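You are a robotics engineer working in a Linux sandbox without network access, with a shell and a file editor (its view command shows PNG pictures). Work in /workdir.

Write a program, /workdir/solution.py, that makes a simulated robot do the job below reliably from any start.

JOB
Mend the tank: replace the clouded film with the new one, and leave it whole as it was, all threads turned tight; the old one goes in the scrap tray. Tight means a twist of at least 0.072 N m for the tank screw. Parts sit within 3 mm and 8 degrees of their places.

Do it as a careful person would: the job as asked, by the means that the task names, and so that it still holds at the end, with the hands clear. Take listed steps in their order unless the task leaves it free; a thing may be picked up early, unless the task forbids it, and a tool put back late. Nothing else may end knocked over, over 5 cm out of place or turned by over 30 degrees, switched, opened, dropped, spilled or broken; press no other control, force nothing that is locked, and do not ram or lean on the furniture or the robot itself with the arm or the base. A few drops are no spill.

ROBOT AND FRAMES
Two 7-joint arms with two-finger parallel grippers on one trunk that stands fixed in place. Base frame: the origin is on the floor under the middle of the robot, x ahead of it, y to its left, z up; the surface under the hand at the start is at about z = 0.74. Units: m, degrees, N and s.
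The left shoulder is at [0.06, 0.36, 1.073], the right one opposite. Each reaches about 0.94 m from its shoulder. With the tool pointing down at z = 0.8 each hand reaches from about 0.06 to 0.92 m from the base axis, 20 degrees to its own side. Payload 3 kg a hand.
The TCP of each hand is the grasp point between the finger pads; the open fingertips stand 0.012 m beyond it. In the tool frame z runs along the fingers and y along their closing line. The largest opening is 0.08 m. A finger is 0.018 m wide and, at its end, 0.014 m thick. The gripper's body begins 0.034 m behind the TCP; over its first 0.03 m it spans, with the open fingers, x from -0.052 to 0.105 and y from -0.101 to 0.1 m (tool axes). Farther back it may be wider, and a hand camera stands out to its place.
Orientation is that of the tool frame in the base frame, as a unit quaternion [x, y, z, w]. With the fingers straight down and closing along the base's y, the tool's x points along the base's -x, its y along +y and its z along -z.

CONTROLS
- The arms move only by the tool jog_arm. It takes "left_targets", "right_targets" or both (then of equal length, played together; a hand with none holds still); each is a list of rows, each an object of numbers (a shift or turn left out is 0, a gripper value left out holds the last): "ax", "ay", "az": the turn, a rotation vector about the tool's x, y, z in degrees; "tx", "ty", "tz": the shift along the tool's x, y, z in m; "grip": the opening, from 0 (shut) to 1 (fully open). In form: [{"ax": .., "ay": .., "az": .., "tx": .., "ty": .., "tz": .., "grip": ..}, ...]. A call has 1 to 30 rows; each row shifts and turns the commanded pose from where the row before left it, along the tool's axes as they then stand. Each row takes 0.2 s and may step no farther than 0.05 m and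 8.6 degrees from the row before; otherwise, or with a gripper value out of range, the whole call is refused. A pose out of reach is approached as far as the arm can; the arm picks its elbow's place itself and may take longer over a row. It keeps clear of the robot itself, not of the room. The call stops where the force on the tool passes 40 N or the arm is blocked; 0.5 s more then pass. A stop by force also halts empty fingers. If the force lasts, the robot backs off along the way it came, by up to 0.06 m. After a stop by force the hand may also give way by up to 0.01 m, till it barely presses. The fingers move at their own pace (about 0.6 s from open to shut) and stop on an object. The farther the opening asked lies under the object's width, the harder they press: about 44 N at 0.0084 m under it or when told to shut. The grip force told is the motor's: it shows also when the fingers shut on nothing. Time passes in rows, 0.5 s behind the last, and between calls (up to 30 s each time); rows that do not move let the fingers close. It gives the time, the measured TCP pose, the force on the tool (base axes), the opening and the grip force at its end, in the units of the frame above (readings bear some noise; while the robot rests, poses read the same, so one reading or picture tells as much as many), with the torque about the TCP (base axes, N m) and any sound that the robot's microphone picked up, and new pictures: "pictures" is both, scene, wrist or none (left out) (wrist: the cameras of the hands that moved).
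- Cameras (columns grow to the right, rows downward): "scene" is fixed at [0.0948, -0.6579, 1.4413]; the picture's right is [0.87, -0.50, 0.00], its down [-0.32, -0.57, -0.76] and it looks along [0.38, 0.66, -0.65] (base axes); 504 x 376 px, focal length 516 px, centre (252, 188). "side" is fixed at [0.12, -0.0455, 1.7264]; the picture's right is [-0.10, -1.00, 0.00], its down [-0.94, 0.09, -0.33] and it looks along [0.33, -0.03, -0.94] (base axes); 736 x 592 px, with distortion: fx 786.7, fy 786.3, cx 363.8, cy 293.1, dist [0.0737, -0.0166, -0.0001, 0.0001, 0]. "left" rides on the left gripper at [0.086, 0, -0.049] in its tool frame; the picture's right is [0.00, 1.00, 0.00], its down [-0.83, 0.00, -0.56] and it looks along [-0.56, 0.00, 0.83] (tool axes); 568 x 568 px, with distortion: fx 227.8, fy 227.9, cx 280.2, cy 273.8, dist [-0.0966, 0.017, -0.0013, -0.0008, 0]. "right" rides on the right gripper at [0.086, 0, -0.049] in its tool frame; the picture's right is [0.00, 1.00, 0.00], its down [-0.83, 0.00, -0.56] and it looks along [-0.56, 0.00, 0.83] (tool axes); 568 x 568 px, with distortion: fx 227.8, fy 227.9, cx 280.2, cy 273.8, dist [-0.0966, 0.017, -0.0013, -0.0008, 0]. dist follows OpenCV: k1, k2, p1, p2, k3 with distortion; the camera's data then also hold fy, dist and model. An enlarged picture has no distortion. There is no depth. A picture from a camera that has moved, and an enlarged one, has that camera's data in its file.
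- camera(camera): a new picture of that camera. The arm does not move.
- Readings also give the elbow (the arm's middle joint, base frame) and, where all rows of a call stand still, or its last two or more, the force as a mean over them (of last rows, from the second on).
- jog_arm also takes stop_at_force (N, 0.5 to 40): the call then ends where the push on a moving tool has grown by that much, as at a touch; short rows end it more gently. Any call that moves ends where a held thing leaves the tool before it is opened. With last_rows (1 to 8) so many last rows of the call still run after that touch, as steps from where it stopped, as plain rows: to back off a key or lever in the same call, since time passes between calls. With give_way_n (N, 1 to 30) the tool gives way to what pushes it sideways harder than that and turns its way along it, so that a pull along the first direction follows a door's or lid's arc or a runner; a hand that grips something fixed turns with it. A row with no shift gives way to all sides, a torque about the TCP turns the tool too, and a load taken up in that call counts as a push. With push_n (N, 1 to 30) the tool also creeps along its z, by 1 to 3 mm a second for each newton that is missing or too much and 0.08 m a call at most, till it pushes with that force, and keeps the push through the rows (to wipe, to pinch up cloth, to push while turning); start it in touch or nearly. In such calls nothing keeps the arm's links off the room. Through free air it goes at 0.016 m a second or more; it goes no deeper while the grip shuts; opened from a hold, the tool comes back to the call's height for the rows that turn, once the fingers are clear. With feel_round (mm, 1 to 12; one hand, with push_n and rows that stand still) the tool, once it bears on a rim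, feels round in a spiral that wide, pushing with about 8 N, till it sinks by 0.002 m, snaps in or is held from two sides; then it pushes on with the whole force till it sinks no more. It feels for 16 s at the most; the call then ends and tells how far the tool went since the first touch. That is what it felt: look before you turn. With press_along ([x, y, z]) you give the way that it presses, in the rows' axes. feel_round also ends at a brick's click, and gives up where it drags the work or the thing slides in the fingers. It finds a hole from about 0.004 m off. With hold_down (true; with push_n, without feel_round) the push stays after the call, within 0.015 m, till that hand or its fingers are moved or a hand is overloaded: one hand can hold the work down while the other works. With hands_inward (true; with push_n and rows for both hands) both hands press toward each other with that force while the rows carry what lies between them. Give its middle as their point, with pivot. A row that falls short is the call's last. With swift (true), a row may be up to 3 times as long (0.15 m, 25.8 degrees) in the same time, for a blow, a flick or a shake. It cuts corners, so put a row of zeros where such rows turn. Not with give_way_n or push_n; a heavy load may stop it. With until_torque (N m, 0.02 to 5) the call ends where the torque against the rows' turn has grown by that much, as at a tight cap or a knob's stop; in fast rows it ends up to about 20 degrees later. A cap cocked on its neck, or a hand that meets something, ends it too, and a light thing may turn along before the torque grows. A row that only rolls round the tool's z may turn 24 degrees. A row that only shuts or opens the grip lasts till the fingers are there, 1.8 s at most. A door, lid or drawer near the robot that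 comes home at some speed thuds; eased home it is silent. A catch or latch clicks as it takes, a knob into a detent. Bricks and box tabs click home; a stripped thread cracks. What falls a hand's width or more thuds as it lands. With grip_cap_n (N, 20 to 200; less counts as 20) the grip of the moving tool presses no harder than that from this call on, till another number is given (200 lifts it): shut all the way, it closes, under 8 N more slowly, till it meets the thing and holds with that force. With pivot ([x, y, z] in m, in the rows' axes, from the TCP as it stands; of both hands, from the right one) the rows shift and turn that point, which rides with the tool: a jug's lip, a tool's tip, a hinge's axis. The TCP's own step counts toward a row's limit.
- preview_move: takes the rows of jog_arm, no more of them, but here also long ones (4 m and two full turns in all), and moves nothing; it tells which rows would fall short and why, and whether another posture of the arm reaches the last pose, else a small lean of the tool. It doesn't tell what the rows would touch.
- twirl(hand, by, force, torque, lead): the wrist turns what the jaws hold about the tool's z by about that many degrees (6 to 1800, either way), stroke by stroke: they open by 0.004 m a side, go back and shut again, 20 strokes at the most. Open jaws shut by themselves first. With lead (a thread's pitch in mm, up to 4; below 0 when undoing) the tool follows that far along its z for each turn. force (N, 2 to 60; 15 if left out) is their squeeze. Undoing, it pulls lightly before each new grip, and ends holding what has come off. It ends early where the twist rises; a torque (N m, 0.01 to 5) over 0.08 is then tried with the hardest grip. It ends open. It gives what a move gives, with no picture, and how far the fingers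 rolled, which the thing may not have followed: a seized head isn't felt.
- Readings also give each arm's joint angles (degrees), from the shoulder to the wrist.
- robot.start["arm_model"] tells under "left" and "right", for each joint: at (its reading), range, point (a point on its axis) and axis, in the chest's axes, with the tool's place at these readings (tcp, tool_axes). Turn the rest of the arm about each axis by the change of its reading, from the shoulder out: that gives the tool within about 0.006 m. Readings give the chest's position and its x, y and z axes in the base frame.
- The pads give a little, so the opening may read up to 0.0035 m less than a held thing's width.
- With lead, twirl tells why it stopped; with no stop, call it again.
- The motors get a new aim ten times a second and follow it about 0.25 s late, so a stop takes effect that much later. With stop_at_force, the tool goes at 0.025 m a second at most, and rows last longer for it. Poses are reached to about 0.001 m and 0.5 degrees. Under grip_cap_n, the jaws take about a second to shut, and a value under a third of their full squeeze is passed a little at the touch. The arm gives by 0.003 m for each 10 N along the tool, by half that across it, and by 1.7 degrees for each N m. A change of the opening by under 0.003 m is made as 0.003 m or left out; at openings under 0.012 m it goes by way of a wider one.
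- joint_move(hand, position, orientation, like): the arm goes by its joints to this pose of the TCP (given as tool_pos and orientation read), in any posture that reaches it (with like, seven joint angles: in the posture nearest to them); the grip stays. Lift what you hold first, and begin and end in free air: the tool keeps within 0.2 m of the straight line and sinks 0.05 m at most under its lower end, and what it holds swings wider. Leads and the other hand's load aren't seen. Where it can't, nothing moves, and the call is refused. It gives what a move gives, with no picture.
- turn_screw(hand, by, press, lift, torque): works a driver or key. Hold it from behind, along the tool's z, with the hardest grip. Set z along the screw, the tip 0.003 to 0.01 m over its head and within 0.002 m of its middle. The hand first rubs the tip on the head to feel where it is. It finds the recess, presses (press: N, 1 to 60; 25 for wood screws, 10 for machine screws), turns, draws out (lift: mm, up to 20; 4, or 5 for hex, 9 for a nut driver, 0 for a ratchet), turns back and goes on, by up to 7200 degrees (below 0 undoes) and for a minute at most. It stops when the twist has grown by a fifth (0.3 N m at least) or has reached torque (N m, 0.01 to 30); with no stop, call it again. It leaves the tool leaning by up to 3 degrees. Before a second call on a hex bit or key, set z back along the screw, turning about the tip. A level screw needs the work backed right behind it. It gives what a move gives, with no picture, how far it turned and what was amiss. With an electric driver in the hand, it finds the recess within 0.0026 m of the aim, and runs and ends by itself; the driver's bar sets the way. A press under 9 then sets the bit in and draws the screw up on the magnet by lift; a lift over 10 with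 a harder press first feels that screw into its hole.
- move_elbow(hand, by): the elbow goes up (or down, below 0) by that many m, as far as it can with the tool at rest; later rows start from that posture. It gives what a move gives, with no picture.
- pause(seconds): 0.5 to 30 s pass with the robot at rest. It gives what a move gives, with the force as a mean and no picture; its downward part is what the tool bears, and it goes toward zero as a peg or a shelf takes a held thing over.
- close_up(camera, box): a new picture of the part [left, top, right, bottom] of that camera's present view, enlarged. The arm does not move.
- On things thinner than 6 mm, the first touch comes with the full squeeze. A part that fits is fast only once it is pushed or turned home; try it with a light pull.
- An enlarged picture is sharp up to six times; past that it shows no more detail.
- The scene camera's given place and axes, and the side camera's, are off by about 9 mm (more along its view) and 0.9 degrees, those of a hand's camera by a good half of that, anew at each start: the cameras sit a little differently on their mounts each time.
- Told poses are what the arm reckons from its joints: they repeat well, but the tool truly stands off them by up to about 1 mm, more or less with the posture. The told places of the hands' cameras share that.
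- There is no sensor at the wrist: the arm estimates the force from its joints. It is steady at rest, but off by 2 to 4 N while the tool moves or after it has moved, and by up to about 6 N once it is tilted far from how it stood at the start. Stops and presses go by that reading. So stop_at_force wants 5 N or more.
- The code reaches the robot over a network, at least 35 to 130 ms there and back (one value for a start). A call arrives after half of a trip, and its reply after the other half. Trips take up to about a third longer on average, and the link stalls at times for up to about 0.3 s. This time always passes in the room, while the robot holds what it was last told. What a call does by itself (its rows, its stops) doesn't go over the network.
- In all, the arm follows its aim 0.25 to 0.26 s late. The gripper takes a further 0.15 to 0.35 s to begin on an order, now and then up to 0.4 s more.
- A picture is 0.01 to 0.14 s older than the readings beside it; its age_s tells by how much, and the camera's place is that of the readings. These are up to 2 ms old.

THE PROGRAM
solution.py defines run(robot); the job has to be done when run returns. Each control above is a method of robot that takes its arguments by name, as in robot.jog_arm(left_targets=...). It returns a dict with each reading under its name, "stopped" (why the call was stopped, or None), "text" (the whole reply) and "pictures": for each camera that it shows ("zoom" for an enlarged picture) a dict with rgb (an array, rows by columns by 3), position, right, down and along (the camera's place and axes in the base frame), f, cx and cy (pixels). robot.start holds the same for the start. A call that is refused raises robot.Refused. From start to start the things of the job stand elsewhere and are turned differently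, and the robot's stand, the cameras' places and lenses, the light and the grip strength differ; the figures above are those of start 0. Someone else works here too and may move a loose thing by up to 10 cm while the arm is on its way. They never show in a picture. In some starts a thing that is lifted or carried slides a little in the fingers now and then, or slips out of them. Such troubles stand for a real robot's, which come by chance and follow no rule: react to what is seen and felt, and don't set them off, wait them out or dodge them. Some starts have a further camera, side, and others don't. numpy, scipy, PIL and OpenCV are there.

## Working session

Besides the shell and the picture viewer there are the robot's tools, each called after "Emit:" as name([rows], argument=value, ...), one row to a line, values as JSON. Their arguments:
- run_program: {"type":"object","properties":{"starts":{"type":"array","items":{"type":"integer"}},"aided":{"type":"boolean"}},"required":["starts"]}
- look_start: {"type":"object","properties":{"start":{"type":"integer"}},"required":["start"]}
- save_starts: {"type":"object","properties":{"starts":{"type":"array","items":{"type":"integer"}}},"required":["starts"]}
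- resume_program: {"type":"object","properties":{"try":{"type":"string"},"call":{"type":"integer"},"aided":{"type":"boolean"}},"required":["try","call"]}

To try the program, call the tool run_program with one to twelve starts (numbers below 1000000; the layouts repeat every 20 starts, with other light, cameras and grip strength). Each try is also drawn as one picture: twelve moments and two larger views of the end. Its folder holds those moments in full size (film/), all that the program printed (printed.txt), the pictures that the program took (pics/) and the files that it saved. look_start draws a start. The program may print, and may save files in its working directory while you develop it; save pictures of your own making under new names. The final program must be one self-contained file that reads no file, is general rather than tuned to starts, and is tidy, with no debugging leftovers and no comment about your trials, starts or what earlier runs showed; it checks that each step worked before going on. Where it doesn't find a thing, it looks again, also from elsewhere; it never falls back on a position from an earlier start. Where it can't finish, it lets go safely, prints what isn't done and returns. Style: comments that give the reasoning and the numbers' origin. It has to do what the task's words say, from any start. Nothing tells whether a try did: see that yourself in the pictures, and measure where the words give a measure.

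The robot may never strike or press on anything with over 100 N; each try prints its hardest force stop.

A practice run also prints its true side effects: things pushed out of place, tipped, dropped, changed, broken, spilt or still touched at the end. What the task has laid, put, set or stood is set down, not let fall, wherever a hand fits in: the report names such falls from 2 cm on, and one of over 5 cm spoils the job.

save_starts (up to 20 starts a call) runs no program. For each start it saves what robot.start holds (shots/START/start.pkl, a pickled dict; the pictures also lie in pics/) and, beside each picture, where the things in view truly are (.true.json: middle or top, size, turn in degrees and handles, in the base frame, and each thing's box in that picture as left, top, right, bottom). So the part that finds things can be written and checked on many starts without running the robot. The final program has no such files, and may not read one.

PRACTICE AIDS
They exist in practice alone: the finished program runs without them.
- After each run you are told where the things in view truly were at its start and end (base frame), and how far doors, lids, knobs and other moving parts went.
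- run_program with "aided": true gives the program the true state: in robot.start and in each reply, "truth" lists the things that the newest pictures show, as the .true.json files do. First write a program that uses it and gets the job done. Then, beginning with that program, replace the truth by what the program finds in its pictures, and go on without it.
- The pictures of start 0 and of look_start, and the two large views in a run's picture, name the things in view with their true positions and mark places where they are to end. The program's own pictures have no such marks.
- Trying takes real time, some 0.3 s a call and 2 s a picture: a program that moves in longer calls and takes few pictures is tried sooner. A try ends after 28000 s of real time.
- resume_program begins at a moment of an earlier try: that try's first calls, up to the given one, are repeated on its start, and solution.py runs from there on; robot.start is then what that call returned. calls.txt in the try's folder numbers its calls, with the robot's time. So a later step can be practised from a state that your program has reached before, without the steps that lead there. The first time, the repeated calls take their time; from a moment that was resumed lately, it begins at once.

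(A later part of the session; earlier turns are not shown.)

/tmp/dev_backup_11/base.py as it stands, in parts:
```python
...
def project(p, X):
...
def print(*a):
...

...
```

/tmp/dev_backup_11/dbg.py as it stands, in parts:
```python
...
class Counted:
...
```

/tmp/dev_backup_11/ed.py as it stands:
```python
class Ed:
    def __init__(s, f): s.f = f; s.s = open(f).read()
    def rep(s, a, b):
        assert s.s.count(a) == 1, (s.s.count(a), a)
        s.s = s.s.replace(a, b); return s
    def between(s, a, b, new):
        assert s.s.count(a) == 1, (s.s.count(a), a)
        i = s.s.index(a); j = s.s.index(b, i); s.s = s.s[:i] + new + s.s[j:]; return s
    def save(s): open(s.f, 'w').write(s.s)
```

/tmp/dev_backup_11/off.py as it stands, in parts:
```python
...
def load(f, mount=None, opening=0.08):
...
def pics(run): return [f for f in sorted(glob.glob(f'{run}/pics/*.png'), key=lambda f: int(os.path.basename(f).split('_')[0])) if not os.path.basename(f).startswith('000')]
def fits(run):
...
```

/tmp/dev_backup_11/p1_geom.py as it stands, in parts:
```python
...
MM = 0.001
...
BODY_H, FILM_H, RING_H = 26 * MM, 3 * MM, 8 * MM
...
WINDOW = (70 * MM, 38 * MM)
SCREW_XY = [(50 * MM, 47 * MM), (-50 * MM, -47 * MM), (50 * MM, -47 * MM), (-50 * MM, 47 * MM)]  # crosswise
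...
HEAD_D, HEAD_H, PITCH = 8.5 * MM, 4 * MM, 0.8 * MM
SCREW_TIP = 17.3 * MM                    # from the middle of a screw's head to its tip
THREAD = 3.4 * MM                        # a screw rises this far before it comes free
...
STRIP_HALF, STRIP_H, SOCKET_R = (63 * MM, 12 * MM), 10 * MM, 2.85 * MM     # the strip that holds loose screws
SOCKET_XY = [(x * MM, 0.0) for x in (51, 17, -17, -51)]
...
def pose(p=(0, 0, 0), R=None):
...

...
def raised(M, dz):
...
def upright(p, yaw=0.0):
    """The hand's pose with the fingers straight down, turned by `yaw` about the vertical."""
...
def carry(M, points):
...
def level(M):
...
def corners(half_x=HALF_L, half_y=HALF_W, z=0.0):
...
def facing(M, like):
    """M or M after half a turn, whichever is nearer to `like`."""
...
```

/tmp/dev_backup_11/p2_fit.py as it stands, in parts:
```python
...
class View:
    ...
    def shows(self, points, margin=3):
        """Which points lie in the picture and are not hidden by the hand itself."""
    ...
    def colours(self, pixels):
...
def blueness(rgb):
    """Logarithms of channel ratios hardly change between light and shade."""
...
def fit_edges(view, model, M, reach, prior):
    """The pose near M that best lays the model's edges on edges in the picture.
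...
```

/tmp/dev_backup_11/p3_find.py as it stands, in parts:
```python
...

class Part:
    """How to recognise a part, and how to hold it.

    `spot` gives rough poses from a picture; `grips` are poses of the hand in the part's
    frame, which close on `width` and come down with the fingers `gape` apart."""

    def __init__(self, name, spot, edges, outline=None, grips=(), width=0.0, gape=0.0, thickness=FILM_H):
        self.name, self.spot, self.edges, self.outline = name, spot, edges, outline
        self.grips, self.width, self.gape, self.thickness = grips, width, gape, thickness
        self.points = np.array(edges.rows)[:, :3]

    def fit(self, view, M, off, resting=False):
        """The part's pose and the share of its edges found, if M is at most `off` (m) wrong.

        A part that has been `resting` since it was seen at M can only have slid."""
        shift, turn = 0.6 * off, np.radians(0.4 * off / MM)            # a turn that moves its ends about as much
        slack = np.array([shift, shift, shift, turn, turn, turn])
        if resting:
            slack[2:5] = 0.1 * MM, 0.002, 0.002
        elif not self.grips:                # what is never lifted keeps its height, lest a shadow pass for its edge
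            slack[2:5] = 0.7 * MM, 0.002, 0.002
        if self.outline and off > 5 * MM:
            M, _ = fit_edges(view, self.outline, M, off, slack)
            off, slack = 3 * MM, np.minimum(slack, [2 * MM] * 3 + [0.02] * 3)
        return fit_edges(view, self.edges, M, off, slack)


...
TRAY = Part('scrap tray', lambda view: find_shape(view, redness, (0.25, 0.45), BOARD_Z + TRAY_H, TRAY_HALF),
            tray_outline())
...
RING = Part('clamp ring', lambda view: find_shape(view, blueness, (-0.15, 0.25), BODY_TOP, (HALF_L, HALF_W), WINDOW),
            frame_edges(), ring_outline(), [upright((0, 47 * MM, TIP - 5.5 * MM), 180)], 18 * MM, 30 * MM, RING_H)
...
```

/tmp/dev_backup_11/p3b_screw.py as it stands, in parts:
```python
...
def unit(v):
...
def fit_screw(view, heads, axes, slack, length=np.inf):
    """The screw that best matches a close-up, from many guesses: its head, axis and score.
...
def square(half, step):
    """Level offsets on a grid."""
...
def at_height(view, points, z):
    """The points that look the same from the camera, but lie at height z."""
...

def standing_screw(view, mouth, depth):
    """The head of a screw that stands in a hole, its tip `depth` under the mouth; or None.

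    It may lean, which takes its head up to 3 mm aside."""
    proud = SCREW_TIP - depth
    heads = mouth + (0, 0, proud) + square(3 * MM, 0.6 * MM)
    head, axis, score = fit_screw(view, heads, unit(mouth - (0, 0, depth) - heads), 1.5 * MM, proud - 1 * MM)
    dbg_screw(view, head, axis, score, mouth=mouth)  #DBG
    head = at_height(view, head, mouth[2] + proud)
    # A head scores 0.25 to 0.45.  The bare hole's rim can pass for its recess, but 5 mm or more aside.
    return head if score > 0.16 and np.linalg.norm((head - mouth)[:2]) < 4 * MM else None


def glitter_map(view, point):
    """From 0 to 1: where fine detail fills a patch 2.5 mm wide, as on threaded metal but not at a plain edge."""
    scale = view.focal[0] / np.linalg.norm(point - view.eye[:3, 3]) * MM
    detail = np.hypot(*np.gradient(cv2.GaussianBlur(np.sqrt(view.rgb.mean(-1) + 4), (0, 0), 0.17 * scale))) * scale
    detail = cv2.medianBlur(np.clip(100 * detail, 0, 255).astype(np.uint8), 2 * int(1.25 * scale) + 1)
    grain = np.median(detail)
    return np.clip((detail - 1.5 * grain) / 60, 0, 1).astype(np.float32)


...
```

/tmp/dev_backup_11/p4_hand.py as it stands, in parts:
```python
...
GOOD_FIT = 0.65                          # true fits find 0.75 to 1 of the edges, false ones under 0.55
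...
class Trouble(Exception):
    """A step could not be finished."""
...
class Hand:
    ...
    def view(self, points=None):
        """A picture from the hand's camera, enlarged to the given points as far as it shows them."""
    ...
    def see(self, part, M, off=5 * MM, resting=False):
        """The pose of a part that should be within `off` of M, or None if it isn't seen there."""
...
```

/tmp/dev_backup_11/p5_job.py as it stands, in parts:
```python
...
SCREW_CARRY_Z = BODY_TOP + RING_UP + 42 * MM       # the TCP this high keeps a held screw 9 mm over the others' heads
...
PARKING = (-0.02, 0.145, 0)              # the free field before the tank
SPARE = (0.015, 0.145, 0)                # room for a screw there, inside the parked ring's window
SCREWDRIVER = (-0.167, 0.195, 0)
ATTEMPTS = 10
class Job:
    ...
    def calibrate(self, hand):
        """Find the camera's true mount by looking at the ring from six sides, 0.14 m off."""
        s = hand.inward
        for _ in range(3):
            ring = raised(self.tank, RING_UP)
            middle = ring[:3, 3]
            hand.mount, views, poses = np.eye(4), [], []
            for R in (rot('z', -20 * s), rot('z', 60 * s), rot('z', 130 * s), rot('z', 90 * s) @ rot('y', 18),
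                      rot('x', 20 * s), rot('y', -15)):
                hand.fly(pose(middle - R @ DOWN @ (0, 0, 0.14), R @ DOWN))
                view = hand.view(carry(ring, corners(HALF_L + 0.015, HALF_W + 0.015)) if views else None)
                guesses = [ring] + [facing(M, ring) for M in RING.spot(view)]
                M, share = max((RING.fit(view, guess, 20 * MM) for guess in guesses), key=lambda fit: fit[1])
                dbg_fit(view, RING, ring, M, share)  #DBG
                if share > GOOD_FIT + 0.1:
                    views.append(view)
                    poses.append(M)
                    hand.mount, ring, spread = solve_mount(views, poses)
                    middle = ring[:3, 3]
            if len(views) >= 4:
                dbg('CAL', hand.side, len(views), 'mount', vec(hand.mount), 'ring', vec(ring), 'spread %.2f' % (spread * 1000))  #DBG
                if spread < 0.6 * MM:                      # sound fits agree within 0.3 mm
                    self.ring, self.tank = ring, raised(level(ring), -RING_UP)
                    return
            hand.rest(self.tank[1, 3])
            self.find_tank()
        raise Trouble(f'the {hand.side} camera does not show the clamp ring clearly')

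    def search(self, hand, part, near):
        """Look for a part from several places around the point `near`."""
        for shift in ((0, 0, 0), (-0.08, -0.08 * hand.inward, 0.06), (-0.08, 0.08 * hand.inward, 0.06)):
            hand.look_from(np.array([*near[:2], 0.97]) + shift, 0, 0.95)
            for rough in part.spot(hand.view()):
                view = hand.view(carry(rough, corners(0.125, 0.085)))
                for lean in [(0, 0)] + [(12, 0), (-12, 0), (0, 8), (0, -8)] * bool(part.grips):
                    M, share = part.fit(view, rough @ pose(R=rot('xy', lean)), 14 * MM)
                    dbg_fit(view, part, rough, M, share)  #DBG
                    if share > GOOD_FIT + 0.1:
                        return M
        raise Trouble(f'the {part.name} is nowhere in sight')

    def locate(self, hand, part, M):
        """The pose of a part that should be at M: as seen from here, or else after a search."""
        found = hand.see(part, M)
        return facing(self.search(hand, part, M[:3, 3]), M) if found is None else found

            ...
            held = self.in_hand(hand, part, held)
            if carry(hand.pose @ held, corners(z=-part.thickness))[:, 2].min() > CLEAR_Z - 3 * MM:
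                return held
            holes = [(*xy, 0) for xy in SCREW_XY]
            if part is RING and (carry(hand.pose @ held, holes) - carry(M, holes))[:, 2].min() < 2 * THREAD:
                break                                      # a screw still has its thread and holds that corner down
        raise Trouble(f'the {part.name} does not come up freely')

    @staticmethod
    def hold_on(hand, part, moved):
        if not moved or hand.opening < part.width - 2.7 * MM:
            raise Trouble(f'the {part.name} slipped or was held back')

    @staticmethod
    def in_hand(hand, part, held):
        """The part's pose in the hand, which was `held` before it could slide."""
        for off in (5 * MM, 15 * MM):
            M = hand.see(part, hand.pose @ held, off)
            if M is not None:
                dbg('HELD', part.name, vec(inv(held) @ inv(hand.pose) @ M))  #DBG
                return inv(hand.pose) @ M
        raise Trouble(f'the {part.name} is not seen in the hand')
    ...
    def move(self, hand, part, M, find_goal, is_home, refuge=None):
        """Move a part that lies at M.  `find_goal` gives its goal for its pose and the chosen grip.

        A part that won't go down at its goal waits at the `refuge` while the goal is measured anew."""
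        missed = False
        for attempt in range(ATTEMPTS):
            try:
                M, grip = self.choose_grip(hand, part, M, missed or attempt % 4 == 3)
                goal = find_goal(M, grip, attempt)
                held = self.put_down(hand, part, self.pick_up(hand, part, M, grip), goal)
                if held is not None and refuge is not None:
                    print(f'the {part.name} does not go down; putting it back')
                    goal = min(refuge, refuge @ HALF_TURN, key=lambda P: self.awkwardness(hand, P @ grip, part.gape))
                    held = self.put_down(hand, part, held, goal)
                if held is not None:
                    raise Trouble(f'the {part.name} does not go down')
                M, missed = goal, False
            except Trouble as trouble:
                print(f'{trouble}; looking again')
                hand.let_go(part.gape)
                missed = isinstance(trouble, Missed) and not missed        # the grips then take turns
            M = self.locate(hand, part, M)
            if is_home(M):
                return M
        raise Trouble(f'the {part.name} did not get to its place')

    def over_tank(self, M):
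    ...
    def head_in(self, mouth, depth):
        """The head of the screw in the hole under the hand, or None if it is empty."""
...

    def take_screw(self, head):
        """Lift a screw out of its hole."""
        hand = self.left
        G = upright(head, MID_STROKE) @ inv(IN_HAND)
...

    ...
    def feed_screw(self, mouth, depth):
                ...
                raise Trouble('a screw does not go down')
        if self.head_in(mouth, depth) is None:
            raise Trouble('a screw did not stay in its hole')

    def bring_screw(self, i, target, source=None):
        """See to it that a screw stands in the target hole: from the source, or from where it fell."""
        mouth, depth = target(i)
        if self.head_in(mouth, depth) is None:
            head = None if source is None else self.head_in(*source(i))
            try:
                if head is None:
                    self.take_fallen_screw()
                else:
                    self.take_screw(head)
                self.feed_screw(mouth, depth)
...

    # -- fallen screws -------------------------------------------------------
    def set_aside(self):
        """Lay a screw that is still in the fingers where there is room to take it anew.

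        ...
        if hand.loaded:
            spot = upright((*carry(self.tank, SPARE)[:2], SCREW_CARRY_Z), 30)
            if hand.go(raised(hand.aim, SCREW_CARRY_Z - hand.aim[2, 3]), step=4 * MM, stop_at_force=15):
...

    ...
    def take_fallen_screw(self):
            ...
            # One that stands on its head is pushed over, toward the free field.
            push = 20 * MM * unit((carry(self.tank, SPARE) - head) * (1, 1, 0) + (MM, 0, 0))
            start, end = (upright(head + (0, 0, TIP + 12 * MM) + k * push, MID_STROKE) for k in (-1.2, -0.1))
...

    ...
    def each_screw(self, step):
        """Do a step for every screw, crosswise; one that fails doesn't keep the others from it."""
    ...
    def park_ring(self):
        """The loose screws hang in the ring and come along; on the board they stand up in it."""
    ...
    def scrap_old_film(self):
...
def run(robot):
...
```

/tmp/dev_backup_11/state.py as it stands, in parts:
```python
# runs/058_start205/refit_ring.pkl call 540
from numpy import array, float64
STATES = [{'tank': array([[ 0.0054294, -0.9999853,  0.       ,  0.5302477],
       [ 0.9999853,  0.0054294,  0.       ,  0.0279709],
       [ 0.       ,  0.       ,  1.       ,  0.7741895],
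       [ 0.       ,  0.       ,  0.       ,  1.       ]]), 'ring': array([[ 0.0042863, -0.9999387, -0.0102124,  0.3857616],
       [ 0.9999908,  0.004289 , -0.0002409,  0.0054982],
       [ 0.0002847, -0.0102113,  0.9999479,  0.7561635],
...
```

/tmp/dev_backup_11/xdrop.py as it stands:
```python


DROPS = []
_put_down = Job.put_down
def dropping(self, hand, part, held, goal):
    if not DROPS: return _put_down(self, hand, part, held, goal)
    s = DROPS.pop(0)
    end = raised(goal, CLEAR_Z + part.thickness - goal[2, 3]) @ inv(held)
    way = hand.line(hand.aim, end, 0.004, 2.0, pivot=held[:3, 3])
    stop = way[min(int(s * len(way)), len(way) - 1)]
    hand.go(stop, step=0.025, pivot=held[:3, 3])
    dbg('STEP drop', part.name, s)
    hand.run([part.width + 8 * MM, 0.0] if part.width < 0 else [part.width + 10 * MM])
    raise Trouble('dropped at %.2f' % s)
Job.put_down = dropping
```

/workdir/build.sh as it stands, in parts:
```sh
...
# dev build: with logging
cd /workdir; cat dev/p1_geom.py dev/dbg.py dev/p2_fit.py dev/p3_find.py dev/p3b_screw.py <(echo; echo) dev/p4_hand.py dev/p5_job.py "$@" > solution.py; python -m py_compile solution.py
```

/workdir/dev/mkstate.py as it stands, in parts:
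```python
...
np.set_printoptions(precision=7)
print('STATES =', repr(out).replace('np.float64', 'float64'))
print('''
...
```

```bash
cd /workdir && cat > /tmp/blue.py <<'EOF'
import glob, re, numpy as np
rows=[]
for f in sorted(glob.glob('runs/0[4-6]*/log.txt')):
    for l in open(f):
        m = re.search(r'fit clamp_ring share ([\d.]+) .* paint v (\d+) pic (\d+) blue (-?[\d.]+)', l)
        if m and float(m.group(1)) > 0.65: rows.append((float(m.group(4)), int(m.group(2)), float(m.group(1)), f.split('/')[1], l.split(']')[0]))
rows.sort()
print(len(rows)); 
for r in [r for r in rows if r[3] != '060_start101'][:12]: print(r)
print(np.percentile([r[0] for r in rows if r[3] != '060_start101'], [0.1,1,5,50]))
print([r[:3] for r in rows if r[3] == '060_start101'][:24])
EOF
python /tmp/blue.py; grep -E "PRINT|MEASURED|SCREW|stopped" runs/060_start118/log.txt | awk '{n=substr($1,2)+0; if(n>=1350) print}' | sed -E "s/ +/ /g; s/head \[[^]]*\] axis \[[^]]*\] //; s/M \[[^]]*\] //; s/J7.*EE \[[^]]*\]//; s/err \[[^]]*\]//; s/\{'stopped.*force on the tool//; s/\(the readings.*//" | cut -c1-150 | head -50
```

```text
2641
(0.12, 66, 0.99, '054_start151', '[362 662')
(0.12, 67, 0.97, '054_start151', '[128 375')
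(0.13, 68, 0.91, '054_start151', '[132 380')
(0.14, 64, 0.93, '054_start145', '[134 389')
(0.15, 60, 0.82, '054_start145', '[20 31')
(0.15, 62, 0.97, '054_start151', '[154 399')
(0.15, 65, 0.95, '054_start145', '[130 384')
(0.15, 87, 1.0, '059_start205', '[730 1187')
(0.15, 87, 1.0, '059_start205', '[931 1435')
(0.16, 83, 0.99, '059_start205', '[576 977')
(0.16, 85, 0.94, '054_start151', '[125 368')
(0.17, 60, 0.96, '054_start151', '[330 625')
[0.13603 0.2003  0.26    0.44   ]
[(-0.35, 114, 0.89), (-0.33, 109, 0.77), (-0.33, 110, 0.81), (-0.33, 112, 0.79), (-0.33, 117, 0.8), (-0.33, 118, 0.78), (-0.33, 119, 0.79), (-0.33, 125, 0.76), (-0.32, 104, 0.78), (-0.3, 91, 0.76), (-0.3, 104, 0.7), (-0.29, 93, 0.77), (-0.29, 106, 0.7), (-0.29, 107, 0.73), (-0.29, 109, 0.78), (-0.28, 95, 0.73), (-0.28, 100, 0.77), (-0.28, 108, 0.75), (-0.26, 123, 0.73), (0.21, 58, 0.82), (0.25, 58, 0.93), (0.27, 96, 0.99), (0.28, 67, 0.85), (0.3, 69, 0.92)]
[1362 2254] MEASURED 2 [374.91 40.1 753.65] [ 0.86 0.47 -0.2 ] miss 0.07 length 17.4
[1370 2270] SCREW score 0.11 held [ 0.3 1.36 9.55 1.92 -29.05 0.5 ]
[1375 2284] PRINT a screw is not seen in the fingers; trying again
[1392 2306] MEASURED 2 [377.4 36.99 753.25] [ 0.79 0.6 -0.16] miss 0.14 length 16.7
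[1400 2322] SCREW score 0.23 held [ 4.48 -0.1 10.55 -5.35 -86.63 -5.06]
[1405 2336] PRINT a screw is not seen in the fingers; trying again
[1422 2358] MEASURED 2 [376.58 36.84 753.18] [ 0.79 0.58 -0.17] miss 0.10 length 16.8
[1430 2377] l 23 {'stop_at_force': 7} at [383.4 41.1 761.9] yaw 30  F [-1.2 -0.2 3. ] open 2.8/41   changed by as much as was asked; the commanded pos
[1432 2379] PRINT a screw is no longer held by its head; trying again
[1449 2402] MEASURED 2 [373.93 35.41 753.48] [ 0.86 0.49 -0.16] miss 0.12 length 16.7
[1457 2418] SCREW score 0.33 held [ 6.79 -0.1 8.79 -5.8 -81.49 -5.01]
[1462 2432] PRINT a screw lies badly in the fingers; trying again
[1479 2454] MEASURED 2 [377.97 37.46 753.4 ] [ 0.78 0.61 -0.17] miss 0.23 length 16.7
[1489 2475] PRINT a screw is no longer held by its head; trying again
[1506 2498] MEASURED 2 [373.39 35.46 753.41] [ 0.86 0.49 -0.17] miss 0.05 length 17.0
[1514 2514] SCREW score 0.22 held [ 5.14 -0.64 10.47 3.51 -84.55 3.19]
[1517 2526] l 23 {'stop_at_force': 7} at [383.7 40.9 761.6] yaw 30  F [-0.4 -0.4 2.9] open 7.7/41   changed by as much as was asked; the commanded pos
[1519 2529] PRINT a screw is not seen in the fingers; trying again
[1536 2550] MEASURED 2 [376.29 36.8 753.56] [ 0.79 0.59 -0.18] miss 0.08 length 17.1
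[1544 2570] l 23 {'stop_at_force': 7} at [383.7 41.1 761.5] yaw 30  F [-1.5 -0.1 3.9] open 2.5/41   changed by as much as was asked; the commanded pos
[1546 2572] PRINT a screw is no longer held by its head; trying again
[1563 2594] MEASURED 2 [373.43 35.38 753. ] [ 0.86 0.49 -0.15] miss 0.14 length 17.2
[1571 2610] SCREW score 0.37 held [ 6.38 -0.13 8.18 -4.16 -82.49 -3.65]
[1574 2622] l 23 {'stop_at_force': 7} at [384.1 41.5 761.5] yaw 30  F [-1.1 0.5 3.5] open 7.7/41   changed by as much as was asked; the commanded pose
[1576 2624] PRINT a screw lies badly in the fingers; trying again
[1593 2646] MEASURED 2 [378.79 38.36 753.32] [ 0.8 0.57 -0.18] miss 0.15 length 17.2
[1601 2661] SCREW score 0.12 held [ 1.43 -0.43 8.33 -7.53 46.21 3.22]
[1606 2675] PRINT a screw is not seen in the fingers; trying again
[1623 2697] MEASURED 2 [375.53 36.38 753.51] [ 0.79 0.59 -0.14] miss 0.06 length 17.1
[1631 2713] SCREW score 0.23 held [ 4.86 -0.31 10.8 0.96 -68.01 0.65]
[1636 2726] PRINT a screw is not seen in the fingers; trying again
[1653 2748] MEASURED 2 [377.11 38.15 752.94] [ 0.8 0.57 -0.16] miss 0.13 length 16.9
[1661 2764] SCREW score 0.17 held [ 3.73 0.32 10.04 -7.55 -95.66 -8.38]
[1664 2776] l 23 {'stop_at_force': 7} at [383.3 41.3 762.1] yaw 30  F [-0.1 1.2 4.2] open 7.7/41   changed by as much as was asked; the commanded pose
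[1666 2778] PRINT a screw is not seen in the fingers; trying again
[1683 2800] MEASURED 2 [376.41 38.77 753.29] [ 0.83 0.53 -0.17] miss 0.02 length 17.0
[1691 2817] SCREW score 0.22 held [ 3.56 -0.05 12.01 0.83 -74.16 0.63]
[1694 2829] l 23 {'stop_at_force': 7} at [383.7 41.1 761.5] yaw 30  F [-2.1 1.3 2.5] open 7.7/41   changed by as much as was asked; the commanded pose
[1696 2831] PRINT a screw is not seen in the fingers; trying again
[1713 2852] MEASURED 2 [376.73 37.27 753.43] [ 0.81 0.57 -0.15] miss 0.25 length 16.6
[1721 2868] SCREW score 0.44 held [ 4.2 0. 7.99 1.72 -89.01 1.69]
[1724 2881] l 23 {'stop_at_force': 7} at [383.6 41.3 761.7] yaw 30  F [-1.5 0.6 1.5] open 7.7/41   changed by as much as was asked; the commanded pose
[1726 2883] PRINT a screw lies badly in the fingers; trying again
[1743 2905] MEASURED 2 [380.24 40.78 753.38] [ 0.89 0.42 -0.16] miss 0.11 length 17.0
[1751 2921] SCREW score 0.21 held [ 0.84 -0.19 8.42 -9.83 -49.77 -4.58]
[1754 2933] l 23 {'stop_at_force': 7} at [383.6 40.8 761.5] yaw 30  F [-0.7 1.6 4.5] open 7.7/41   changed by as much as was asked; the commanded pose
[1756 2935] PRINT a screw is not seen in the fingers; trying again
[1774 2957] MEASURED 2 [378.19 36.73 753.37] [ 0.79 0.59 -0.17] miss 0.14 length 17.0
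[1782 2974] SCREW score 0.28 held [ 4.89 -0.03 10.64 -2.57 -89.58 -2.56]
[1787 2988] PRINT a screw lies badly in the fingers; trying again
```

```bash
cd /workdir && python - <<'EOF'
import sys; sys.path.insert(0,'dev')
from ed import Ed
e = Ed('dev/p3_find.py')
e.rep('''        return fit_edges(view, self.edges, M, off, slack)
''', '''        M, share = fit_edges(view, self.edges, M, off, slack)
        return M, share * (self is not RING or looks_blue(view, M))
''')
e.rep('''class Part:
''', '''def looks_blue(view, M):
    """Whether a frame at M is the ring.  Its blueness is over 0.1; a film has the same edges, but under -0.25."""
    face = carry(M, np.concatenate([np.linspace(a, b, 12) for a, b in pairwise(corners(79 * MM, 47 * MM)[[0, 1, 2, 3, 0]])]))
    face = face[view.shows(face)]
    return len(face) > 0 and np.median(blueness(view.colours(view.project(face)[None]))) > -0.1


class Part:
''')
e.rep('''    face = carry(M, np.concatenate([np.linspace(a, b, 12) for a, b in pairwise(corners(79 * MM, 47 * MM)[[0, 1, 2, 3, 0]])]))
''', '''    band = corners(*np.add(WINDOW, 9 * MM))
    face = carry(M, np.linspace(band, np.roll(band, 1, 0), 12).reshape(-1, 3))
''')
e.save()
e = Ed('dev/p5_job.py')
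e.rep('''        """Look for a part from several places around the point `near`."""
        for shift''', '''        """Look for a part from several places around the point `near`.  One that is partly hidden fits less well."""
        best, best_share = None, 0.5 if part is TRAY else GOOD_FIT          # nothing else has the tray's red outline
        for shift''')
e.rep('''                    if share > GOOD_FIT + 0.1:
                        return M
        raise Trouble(f'the {part.name} is nowhere in sight')
''', '''                    if share > GOOD_FIT + 0.1:
                        return M
                    if share > best_share:
                        best, best_share = M, share
        if best is None:
            raise Trouble(f'the {part.name} is nowhere in sight')
        return best
''')
e.rep('''    def locate(self, hand, part, M):
        """The pose of a part that should be at M: as seen from here, or else after a search."""
        found = hand.see(part, M)
''', '''    def locate(self, hand, part, M, doubtful):
        """The pose of a part that should be at M: as seen from here, or else, and in doubt, after a search."""
        found = None if doubtful else hand.see(part, M)
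''')
e.rep('''            M = self.locate(hand, part, M)
''', '''            M = self.locate(hand, part, M, missed)
''')
e.rep('''SPARE = (0.015, 0.145, 0)                # room for a screw there, inside the parked ring's window
''', '')
e.rep('''    def set_aside(self):
''', '''    def spare_place(self):
        """Room for a screw on the free field; inside the ring's window while that is parked there."""
        return carry(self.tank @ pose(PARKING) if self.over_tank(self.ring) else self.ring, (35 * MM, 0, 0))

    def set_aside(self):
''')
e.rep('''upright((*carry(self.tank, SPARE)[:2], SCREW_CARRY_Z), 30)''', '''upright((*self.spare_place()[:2], SCREW_CARRY_Z), 30)''')
e.rep('''unit((carry(self.tank, SPARE) - head)''', '''unit((self.spare_place() - head)''')
e.save()
EOF
grep -n "SPARE" dev/p*.py
cat > dev/t31.py <<'EOF'
exec(open('/workdir/dev/off.py').read())
import re
from multiprocessing import Pool
def dbg_screw(*a, **k): pass
def items(run, upto=10**9):
    F = pickle.load(open(f'{run}/fits.pkl', 'rb')); P = pics(run); out = []
    holes = {int(m.group(1)): (float(m.group(2)), [float(x) for x in m.group(3).split()]) for m in re.finditer(r'\[(\d+) \d+\]\s+HOLE score (\S+) off \[([^\]]*)\]', open(f'{run}/log.txt').read())}
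    for d in F:
        if d['call'] + 2 in holes and d['call'] < upto and d['model'] in ('clamp_ring', 'screw_strip'):
            xy = SCREW_XY if d['model'] == 'clamp_ring' else SOCKET_XY
            depth = STRIP_H if d['model'] != 'clamp_ring' else RING_H if d['found'][2, 3] < 0.77 else SCREW_TIP - HEAD_H / 2 - THREAD
            out.append(dict(run=run[5:], call=d['call'] + 2, file=P[d['index'] + 1], mount=d['mount'], opening=d['opening'], mouths=carry(d['found'], [(*p, 0) for p in xy]), depth=depth, old=holes[d['call'] + 2], model=d['model']))
    return out
def work(d):
    v = load(d['file'], d['mount'], d['opening'])
    mouth = d['mouths'][np.argmin(np.linalg.norm(d['mouths'][:, :2] - v.tool[:2, 3], axis=1))]
    proud = SCREW_TIP - d['depth']
    heads = mouth + (0, 0, proud) + square(6 * MM, 0.75 * MM)
    head, axis, score = fit_screw(v, heads, unit(mouth - (0, 0, 2 * MM) - heads), 1.5 * MM, proud - 1 * MM)
    head = at_height(v, head, mouth[2] + proud)
    foot = head + axis * (proud + 2 * MM) / -axis[2]
    return d['run'], d['call'], d['model'], d['old'][0], score, np.linalg.norm((head - mouth)[:2]) * 1000, np.linalg.norm((foot - mouth)[:2]) * 1000, np.degrees(np.arccos(-axis[2]))
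if __name__ == '__main__':
    D = []
    for r in sorted(glob.glob('runs/054_*') + glob.glob('runs/050_*') + glob.glob('runs/049_*')):
        if os.path.exists(r + '/fits.pkl'): D += items(r)
    E = [d for d in D if d['old'][0] < 0.16]; E.sort(key=lambda d: -d['old'][0])
    print(len(D), len(E), [d['old'][0] for d in E[:20]])
    D = E[:40] + E[40::6] + items('runs/060_start118', 1000)[:24]
    t = time.time()
    with Pool(2) as p: R = p.map(work, D, 4)
    print(time.time() - t)
    R0 = sorted([r for r in R if r[0] != '060_start118'], key=lambda r: -r[4])
    for r in R0[:16] + [r for r in R if r[0] == '060_start118']: print('%s %d %s old %.2f new %.2f off %.1f foot %.1f lean %.0f' % r)
EOF
OMP_NUM_THREADS=1 timeout 500 python dev/t31.py
```

```text
390 148 [0.12, 0.1, 0.1, 0.09, -0.0, -0.0, -0.0, -0.0, -0.0, -0.0, -0.01, -0.01, -0.01, -0.01, -0.01, -0.01, -0.01, -0.01, -0.01, -0.01]
13.843468189239502
049_start115 464 clamp_ring old -0.02 new 0.12 off 6.0 foot 4.3 lean 14
050_start115 501 clamp_ring old 0.10 new 0.12 off 6.1 foot 4.5 lean 13
049_start100 445 clamp_ring old -0.00 new 0.12 off 6.2 foot 4.5 lean 14
049_start142 364 clamp_ring old -0.00 new 0.12 off 6.7 foot 4.8 lean 15
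050_start115 639 clamp_ring old -0.02 new 0.12 off 5.8 foot 3.8 lean 15
054_start142 430 clamp_ring old -0.02 new 0.12 off 7.0 foot 5.4 lean 12
049_start100 418 clamp_ring old -0.02 new 0.12 off 6.5 foot 4.8 lean 13
049_start135 447 clamp_ring old -0.02 new 0.12 off 6.3 foot 4.6 lean 14
054_start142 376 clamp_ring old -0.00 new 0.12 off 6.4 foot 4.4 lean 18
049_start109 466 clamp_ring old 0.10 new 0.11 off 6.0 foot 4.4 lean 12
054_start147 421 clamp_ring old -0.02 new 0.11 off 6.2 foot 4.2 lean 15
049_start100 391 clamp_ring old -0.01 new 0.11 off 6.2 foot 4.4 lean 14
049_start142 395 clamp_ring old -0.01 new 0.11 off 7.0 foot 5.0 lean 16
050_start115 553 clamp_ring old -0.00 new 0.11 off 5.7 foot 3.6 lean 18
054_start150 567 clamp_ring old -0.01 new 0.11 off 6.6 foot 4.6 lean 15
049_start115 406 clamp_ring old -0.02 new 0.11 off 5.9 foot 4.0 lean 15
060_start118 157 clamp_ring old 0.15 new 0.24 off 6.0 foot 1.2 lean 25
060_start118 290 clamp_ring old 0.20 new 0.20 off 6.0 foot 2.1 lean 26
060_start118 320 clamp_ring old 0.16 new 0.23 off 6.1 foot 1.3 lean 26
060_start118 420 clamp_ring old 0.15 new 0.22 off 6.1 foot 1.6 lean 26
060_start118 456 clamp_ring old 0.24 new 0.24 off 5.9 foot 1.4 lean 25
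060_start118 556 clamp_ring old 0.15 new 0.21 off 5.9 foot 2.4 lean 26
060_start118 647 clamp_ring old 0.17 new 0.23 off 5.9 foot 2.0 lean 26
060_start118 735 clamp_ring old 0.17 new 0.22 off 6.0 foot 2.6 lean 27
060_start118 771 clamp_ring old 0.17 new 0.24 off 6.0 foot 1.3 lean 26
060_start118 817 clamp_ring old 0.16 new 0.24 off 6.0 foot 2.5 lean 27
060_start118 932 clamp_ring old 0.32 new 0.32 off 4.1 foot 0.7 lean 19
060_start118 968 clamp_ring old 0.31 new 0.31 off 4.9 foot 1.4 lean 20
060_start118 998 clamp_ring old 0.25 new 0.27 off 5.8 foot 1.1 lean 25
```

```bash
cd /workdir && python - <<'EOF'
import sys; sys.path.insert(0,'dev')
from ed import Ed
e = Ed('dev/p3b_screw.py')
e.between('def standing_screw(', 'def glitter_map(', '''def standing_screw(view, mouth, depth):
    """The head of a screw that stands in a hole, its tip `depth` under the mouth; or None.

    A loose one leans about its tip, which takes its head up to 3 mm aside.  One that has had a knock
    may be wedged in the mouth, with its head twice as far aside."""
    proud = SCREW_TIP - depth
    for aside, step, pivot in ((3 * MM, 0.6 * MM, depth), (6 * MM, 0.75 * MM, 2 * MM)):
        heads = mouth + (0, 0, proud) + square(aside, step)
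        head, axis, score = fit_screw(view, heads, unit(mouth - (0, 0, pivot) - heads), 1.5 * MM, proud - 1 * MM)
        dbg_screw(view, head, axis, score, mouth=mouth)  #DBG
        head = at_height(view, head, mouth[2] + proud)
        # A head scores 0.2 to 0.45.  The bare hole's rim can pass for its recess, but scores 0.12 at the most.
        if score > 0.16 and np.linalg.norm((head - mouth)[:2]) < aside + 1 * MM:
            return head
    return None


''')
e.save()
e = Ed('dev/p5_job.py')
e.rep('''    def take_screw(self, head):
''', '''    @staticmethod
    def stands_free(head, mouth):
        return head is not None and np.linalg.norm((head - mouth)[:2]) < 4 * MM

    def take_screw(self, head):
''')
e.rep('''        if self.head_in(mouth, depth) is None:
            raise Trouble('a screw did not stay in its hole')
''', '''        if not self.stands_free(self.head_in(mouth, depth), mouth):
            raise Trouble('a screw did not stay in its hole')
''')
e.rep('''        """See to it that a screw stands in the target hole: from the source, or from where it fell."""
        mouth, depth = target(i)
        if self.head_in(mouth, depth) is None:
            head = None if source is None else self.head_in(*source(i))
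''', '''        """See to it that a screw stands in the target hole: from the source, or from where it fell.

        One that is wedged in the hole is taken out and fed anew."""
        mouth, depth = target(i)
        head = self.head_in(mouth, depth)
        if not self.stands_free(head, mouth):
            if head is None and source is not None:
                head = self.head_in(*source(i))
''')
e.save()
EOF
cat > dev/x26.py <<'EOF'


def run(robot):
    robot = Counted(robot); job = Job(robot)
    st = min(STATES, key=lambda s: np.linalg.norm(s['where'] - robot.start['left_tool_pos']))
    for k, v in st.items():
        if k not in ('mounts', 'aims', 'call', 'lens', 'where', 'step'): setattr(job, k, v)
    job.left.mount, job.right.mount = st['mounts']; _N['call'] = st['call']
    try:
        if st['step'] == 'count':
            job.left.view(); job.each_screw(lambda i: job.bring_screw(i, job.ring_hole))
        elif st['step'] == 'park':
            job.left.view()
            DROPS[:] = [0.3377]; job.park_ring()
        else:
            job.right.view(); DROPS[:] = [0.72]; job.scrap_old_film()
        print('recovered')
    except (Trouble, robot.Refused) as t: print('FAILED', t)
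EOF
cat > /tmp/mk.py <<'EOF'
exec(open('/workdir/dev/off.py').read())
out = []
a = pickle.load(open('runs/060_start101/park_ring.pkl', 'rb')); a.update(step='park', where=a['aims'][0][:3, 3]); out.append(a)
b = pickle.load(open('runs/060_start106/scrap_old_film.pkl', 'rb')); b.update(step='scrap', where=b['aims'][0][:3, 3]); out.append(b)
c = pickle.load(open('runs/060_start118/park_ring.pkl', 'rb'))
d = [d for d in pickle.load(open('runs/060_start118/fits.pkl', 'rb')) if d['call'] == 152][0]
c['tank'] = raised(level(c['ring']), -0.011); c['ring'] = facing(d['found'], c['tank']); c.update(step='count', call=152, last_held=d['found'][:3, 3], where=np.array([0.337, 0.007, 0.788])); out.append(c)
print('#', [(s['call'], s['where']) for s in out])
print('from numpy import array, float64'); np.set_printoptions(precision=7); print('STATES =', repr(out).replace('np.float64', 'float64'))
EOF
python /tmp/mk.py > dev/state.py; head -1 dev/state.py; ./build.sh dev/state.py dev/xdrop.py dev/x26.py
```

```text
# [(115, array([ 0.58, -0.02,  0.81])), (177, array([ 0.34, -0.14,  0.8 ])), (152, array([0.34, 0.01, 0.79]))]
```

Emit:
resume_program(try="060_start118", call=152, aided=true)

```text
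start 118: the program ran to its end; ended at 733 s after 216 calls; force stops 0; side effects: none; picture: runs/061_start118/film.png
truly, at the start (base frame, m): film middle [0.549, 0.224, 0.764], turned 107.0 degrees; blue clamp ring middle [0.53, 0.025, 0.782], turned -90.0 degrees; tank screw middle [0.483, 0.075, 0.78], turned -90.0 degrees; tank screw middle [0.483, -0.025, 0.78], turned -90.0 degrees; tank screw middle [0.577, 0.075, 0.78], turned -90.0 degrees; tank screw middle [0.577, -0.025, 0.78], turned -90.0 degrees; clouded film middle [0.53, 0.025, 0.783], turned -90.0 degrees; scrap tray top [0.5, -0.205, 0.753], turned 90.0 degrees; scrap tray middle [0.5, -0.205, 0.76], turned -90.0 degrees; stubby screwdriver middle [0.335, -0.142, 0.797], turned 95.0 degrees; teal work t-shirt middle [0.799, 0.415, 0.781], its own corners (two of the hem, then the upper outer ends) [[0.843, 0.551, 0.742], [0.817, 0.415, 0.741], [0.722, 0.501, 0.743], [0.878, 0.485, 0.741]], the middle of its top edge [0.79, 0.276, 0.749], 13% lying open; resin tank leaflet middle [0.759, 0.041, 0.873], turned -92.0 degrees; resin tank body middle [0.53, 0.025, 0.769], turned -90.0 degrees; resin tank parts board middle [0.46, 0.025, 0.759], turned -90.0 degrees; folded teal t-shirt middle [0.477, 0.541, 0.769], turned -89.0 degrees; folded teal t-shirt middle [0.494, 0.546, 0.749], turned -91.0 degrees
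truly, at the end (base frame, m): film middle [0.549, 0.224, 0.764], turned 107.0 degrees; blue clamp ring middle [0.385, 0.007, 0.753], turned -90.0 degrees; tank screw middle [0.337, 0.056, 0.758], turned -126.0 degrees; tank screw middle [0.337, -0.044, 0.758], turned -92.0 degrees; tank screw middle [0.431, 0.057, 0.758], turned -98.0 degrees; tank screw middle [0.431, -0.044, 0.758], turned 54.0 degrees; clouded film middle [0.531, 0.026, 0.783], turned -90.0 degrees; scrap tray top [0.5, -0.205, 0.753], turned 90.0 degrees; stubby screwdriver middle [0.335, -0.141, 0.797], turned 95.0 degrees; resin tank parts board middle [0.46, 0.025, 0.759], turned -90.0 degrees; resin tank body middle [0.531, 0.026, 0.769], turned -90.0 degrees; scrap tray middle [0.5, -0.205, 0.76], turned -90.0 degrees; resin tank leaflet middle [0.759, 0.041, 0.873], turned -92.0 degrees
a screw is not seen in the fingers; trying again
a screw lies badly in the fingers; trying again
a screw lies badly in the fingers; trying again
recovered
```

Emit:
resume_program(try="060_start101", call=115, aided=true)

```text
start 101: the program ran to its end; ended at 430 s after 64 calls; force stops 0; side effects: none; picture: runs/062_start101/film.png
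truly, at the start (base frame, m): film middle [0.547, 0.228, 0.765], turned -109.0 degrees; blue clamp ring middle [0.63, 0.025, 0.782], turned -90.0 degrees; tank screw middle [0.583, 0.075, 0.78], turned -90.0 degrees; tank screw middle [0.583, -0.025, 0.78], turned -90.0 degrees; tank screw middle [0.677, 0.075, 0.78], turned -90.0 degrees; tank screw middle [0.677, -0.025, 0.78], turned -90.0 degrees; clouded film middle [0.63, 0.025, 0.783], turned -90.0 degrees; scrap tray top [0.6, -0.205, 0.753], turned 90.0 degrees; folded teal t-shirt middle [0.576, 0.541, 0.769], turned -89.0 degrees; scrap tray middle [0.6, -0.205, 0.76], turned -90.0 degrees; folded teal t-shirt middle [0.593, 0.546, 0.749], turned -91.0 degrees; stubby screwdriver middle [0.435, -0.142, 0.797], turned 95.0 degrees; resin tank body middle [0.63, 0.025, 0.769], turned -90.0 degrees; resin tank leaflet middle [0.861, -0.025, 0.873], turned -84.0 degrees; resin tank parts board middle [0.56, 0.025, 0.759], turned -90.0 degrees; teal work t-shirt middle [0.899, 0.416, 0.781], its own corners (two of the hem, then the upper outer ends) [[0.943, 0.551, 0.742], [0.917, 0.415, 0.741], [0.822, 0.502, 0.743], [0.977, 0.485, 0.741]], the middle of its top edge [0.89, 0.276, 0.749], 13% lying open
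truly, at the end (base frame, m): film middle [0.547, 0.229, 0.765], turned -109.0 degrees; blue clamp ring middle [0.484, 0.005, 0.753], turned 90.0 degrees; tank screw middle [0.532, -0.045, 0.758], turned 89.0 degrees; tank screw middle [0.532, 0.056, 0.758], turned 17.0 degrees; tank screw middle [0.437, -0.044, 0.758], turned 3.0 degrees; tank screw middle [0.437, 0.056, 0.758], turned 179.0 degrees; clouded film middle [0.629, 0.027, 0.783], turned -90.0 degrees; scrap tray top [0.6, -0.204, 0.753], turned 90.0 degrees; stubby screwdriver middle [0.434, -0.141, 0.797], turned 95.0 degrees; resin tank parts board middle [0.56, 0.026, 0.759], turned -90.0 degrees; resin tank body middle [0.629, 0.026, 0.769], turned -90.0 degrees; scrap tray middle [0.6, -0.204, 0.76], turned -90.0 degrees; resin tank leaflet middle [0.861, -0.025, 0.873], turned -84.0 degrees
dropped at 0.34; looking again
recovered
```

```bash
cd /workdir; ./R 061_start118 | grep -vE "truth" | cut -c1-140 | head -40; ./D 062_start101 | head -14
```

```text
[167 410] SCREW score 0.20 held [0.41 0.07 8.64 11.57 -13.5 1.37]
[170 421] l 23 at [384.3 41.7 774.5] yaw 30 open 7.7/41 J7 60.5 J1 60 elbow 1.33 JJ [60 23 -12 144 19 15 60] EE [0.17 0.2 1.33]  changed by 
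[172 423] PRINT a screw is not seen in the fingers; trying again
[189 446] MEASURED 2 [373.39 42.52 753.48] [0.98 -0.16 -0.15] miss 0.08 length 17.0
[197 463] SCREW score 0.43 held [1.16 -0.06 8.11 0.45 -83.16 0.4]
[203 477] SCREW score 0.52 held [2.32 -0.08 7.93 0.14 -13.27 0.02]
[206 480] SCREW score 0.47 held [1.36 -0.03 8.46 -0.24 -14.37 -0.03]
[225 500] SCREW score 0.45 held [-0.43 0.05 8.06 17.3 3.34 -0.51]
[228 511] l 23 at [384.6 42.5 774.2] yaw 30 open 7.7/42 J7 61.7 J1 60 elbow 1.33 JJ [60 23 -12 144 18 15 62] EE [0.17 0.2 1.33]  changed by 
[230 514] PRINT a screw lies badly in the fingers; trying again
[247 537] MEASURED 2 [384.31 56.71 754.09] [0.14 -0.98 -0.15] miss 0.08 length 17.1
[255 553] SCREW score 0.42 held [0.85 -0.06 8.52 -0.99 -82.18 -0.87]
[261 568] SCREW score 0.46 held [2.04 -0.11 8.09 -1.74 -16.25 -0.25]
[267 582] SCREW score 0.55 held [1.79 -0.07 8.37 -0.59 -1.19 -0.01]
[270 585] SCREW score 0.55 held [0.84 -0.07 8.88 -0.91 -3.23 -0.03]
[289 605] SCREW score 0.36 held [1.48 -0.1 8.05 17.06 -16.73 2.53]
[295 620] SCREW score 0.50 held [-0.4 0.01 9.22 15.33 0.87 -0.12]
[298 631] l 23 at [384.3 41.5 774.8] yaw 30 open 7.7/41 J7 51.8 J1 72 elbow 1.33 JJ [72 24 -22 143 31 17 52] EE [0.15 0.18 1.33]  changed by
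[300 633] PRINT a screw lies badly in the fingers; trying again
[317 656] MEASURED 2 [382.14 56.83 753.7] [0.28 -0.95 -0.14] miss 0.02 length 16.8
[325 671] SCREW score 0.40 held [0.4 -0.03 7.47 1.79 -83.69 1.6]
[331 686] SCREW score 0.46 held [1.45 -0.06 7.51 -0.47 -15.14 -0.06]
[337 700] SCREW score 0.55 held [1.33 -0.05 7.63 -0.19 -1.95 -0.]
[340 704] SCREW score 0.55 held [-0.09 -0.06 8.45 -0.36 -3.04 -0.01]
[359 723] SCREW score 0.51 held [-0.02 0. 8.39 14.18 3.79 -0.47]
[362 726] SCREW score 0.41 held [0.22 0.03 8.23 14.04 3.16 -0.39]
[368 733] PRINT recovered
[117 358] truth [(film,[0.547,0.229,0.765],-109.0,5),(bluecl,[0.629,0.027,0.782],-90.0,0),(clouded,[0.629,0.027,0.783],-90.0,0),]
[117 358] GRIPS False [(-90, (0.02)), (90, (2.85))]
[127 369] truth [(bluecl,[0.628,0.027,0.802],-90.0,0),]
[128 370] STEP drop clamp ring 0.3377
[129 371] PRINT dropped at 0.34; looking again
[133 373] truth [(bluecl,[0.551,0.02,0.774],-90.0,22),]
[138 380] GRIPS False [(90, (1.0)), (-90, (3.71))]
[138 380] SITS [-6.18 78.74 -8.84 -21.72 -0.24 -0.14]
[148 395] truth [(bluecl,[0.551,0.02,0.824],-90.0,22),]
[151 404] truth [(bluecl,[0.483,0.006,0.802],90.0,0),]
[155 409] truth [(bluecl,[0.484,0.005,0.753],90.0,0),]
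[155 409] LANDED clamp ring True [-0.4 0.37 0.32 0.34 0.25 -0.12]
[179 430] PRINT recovered
```

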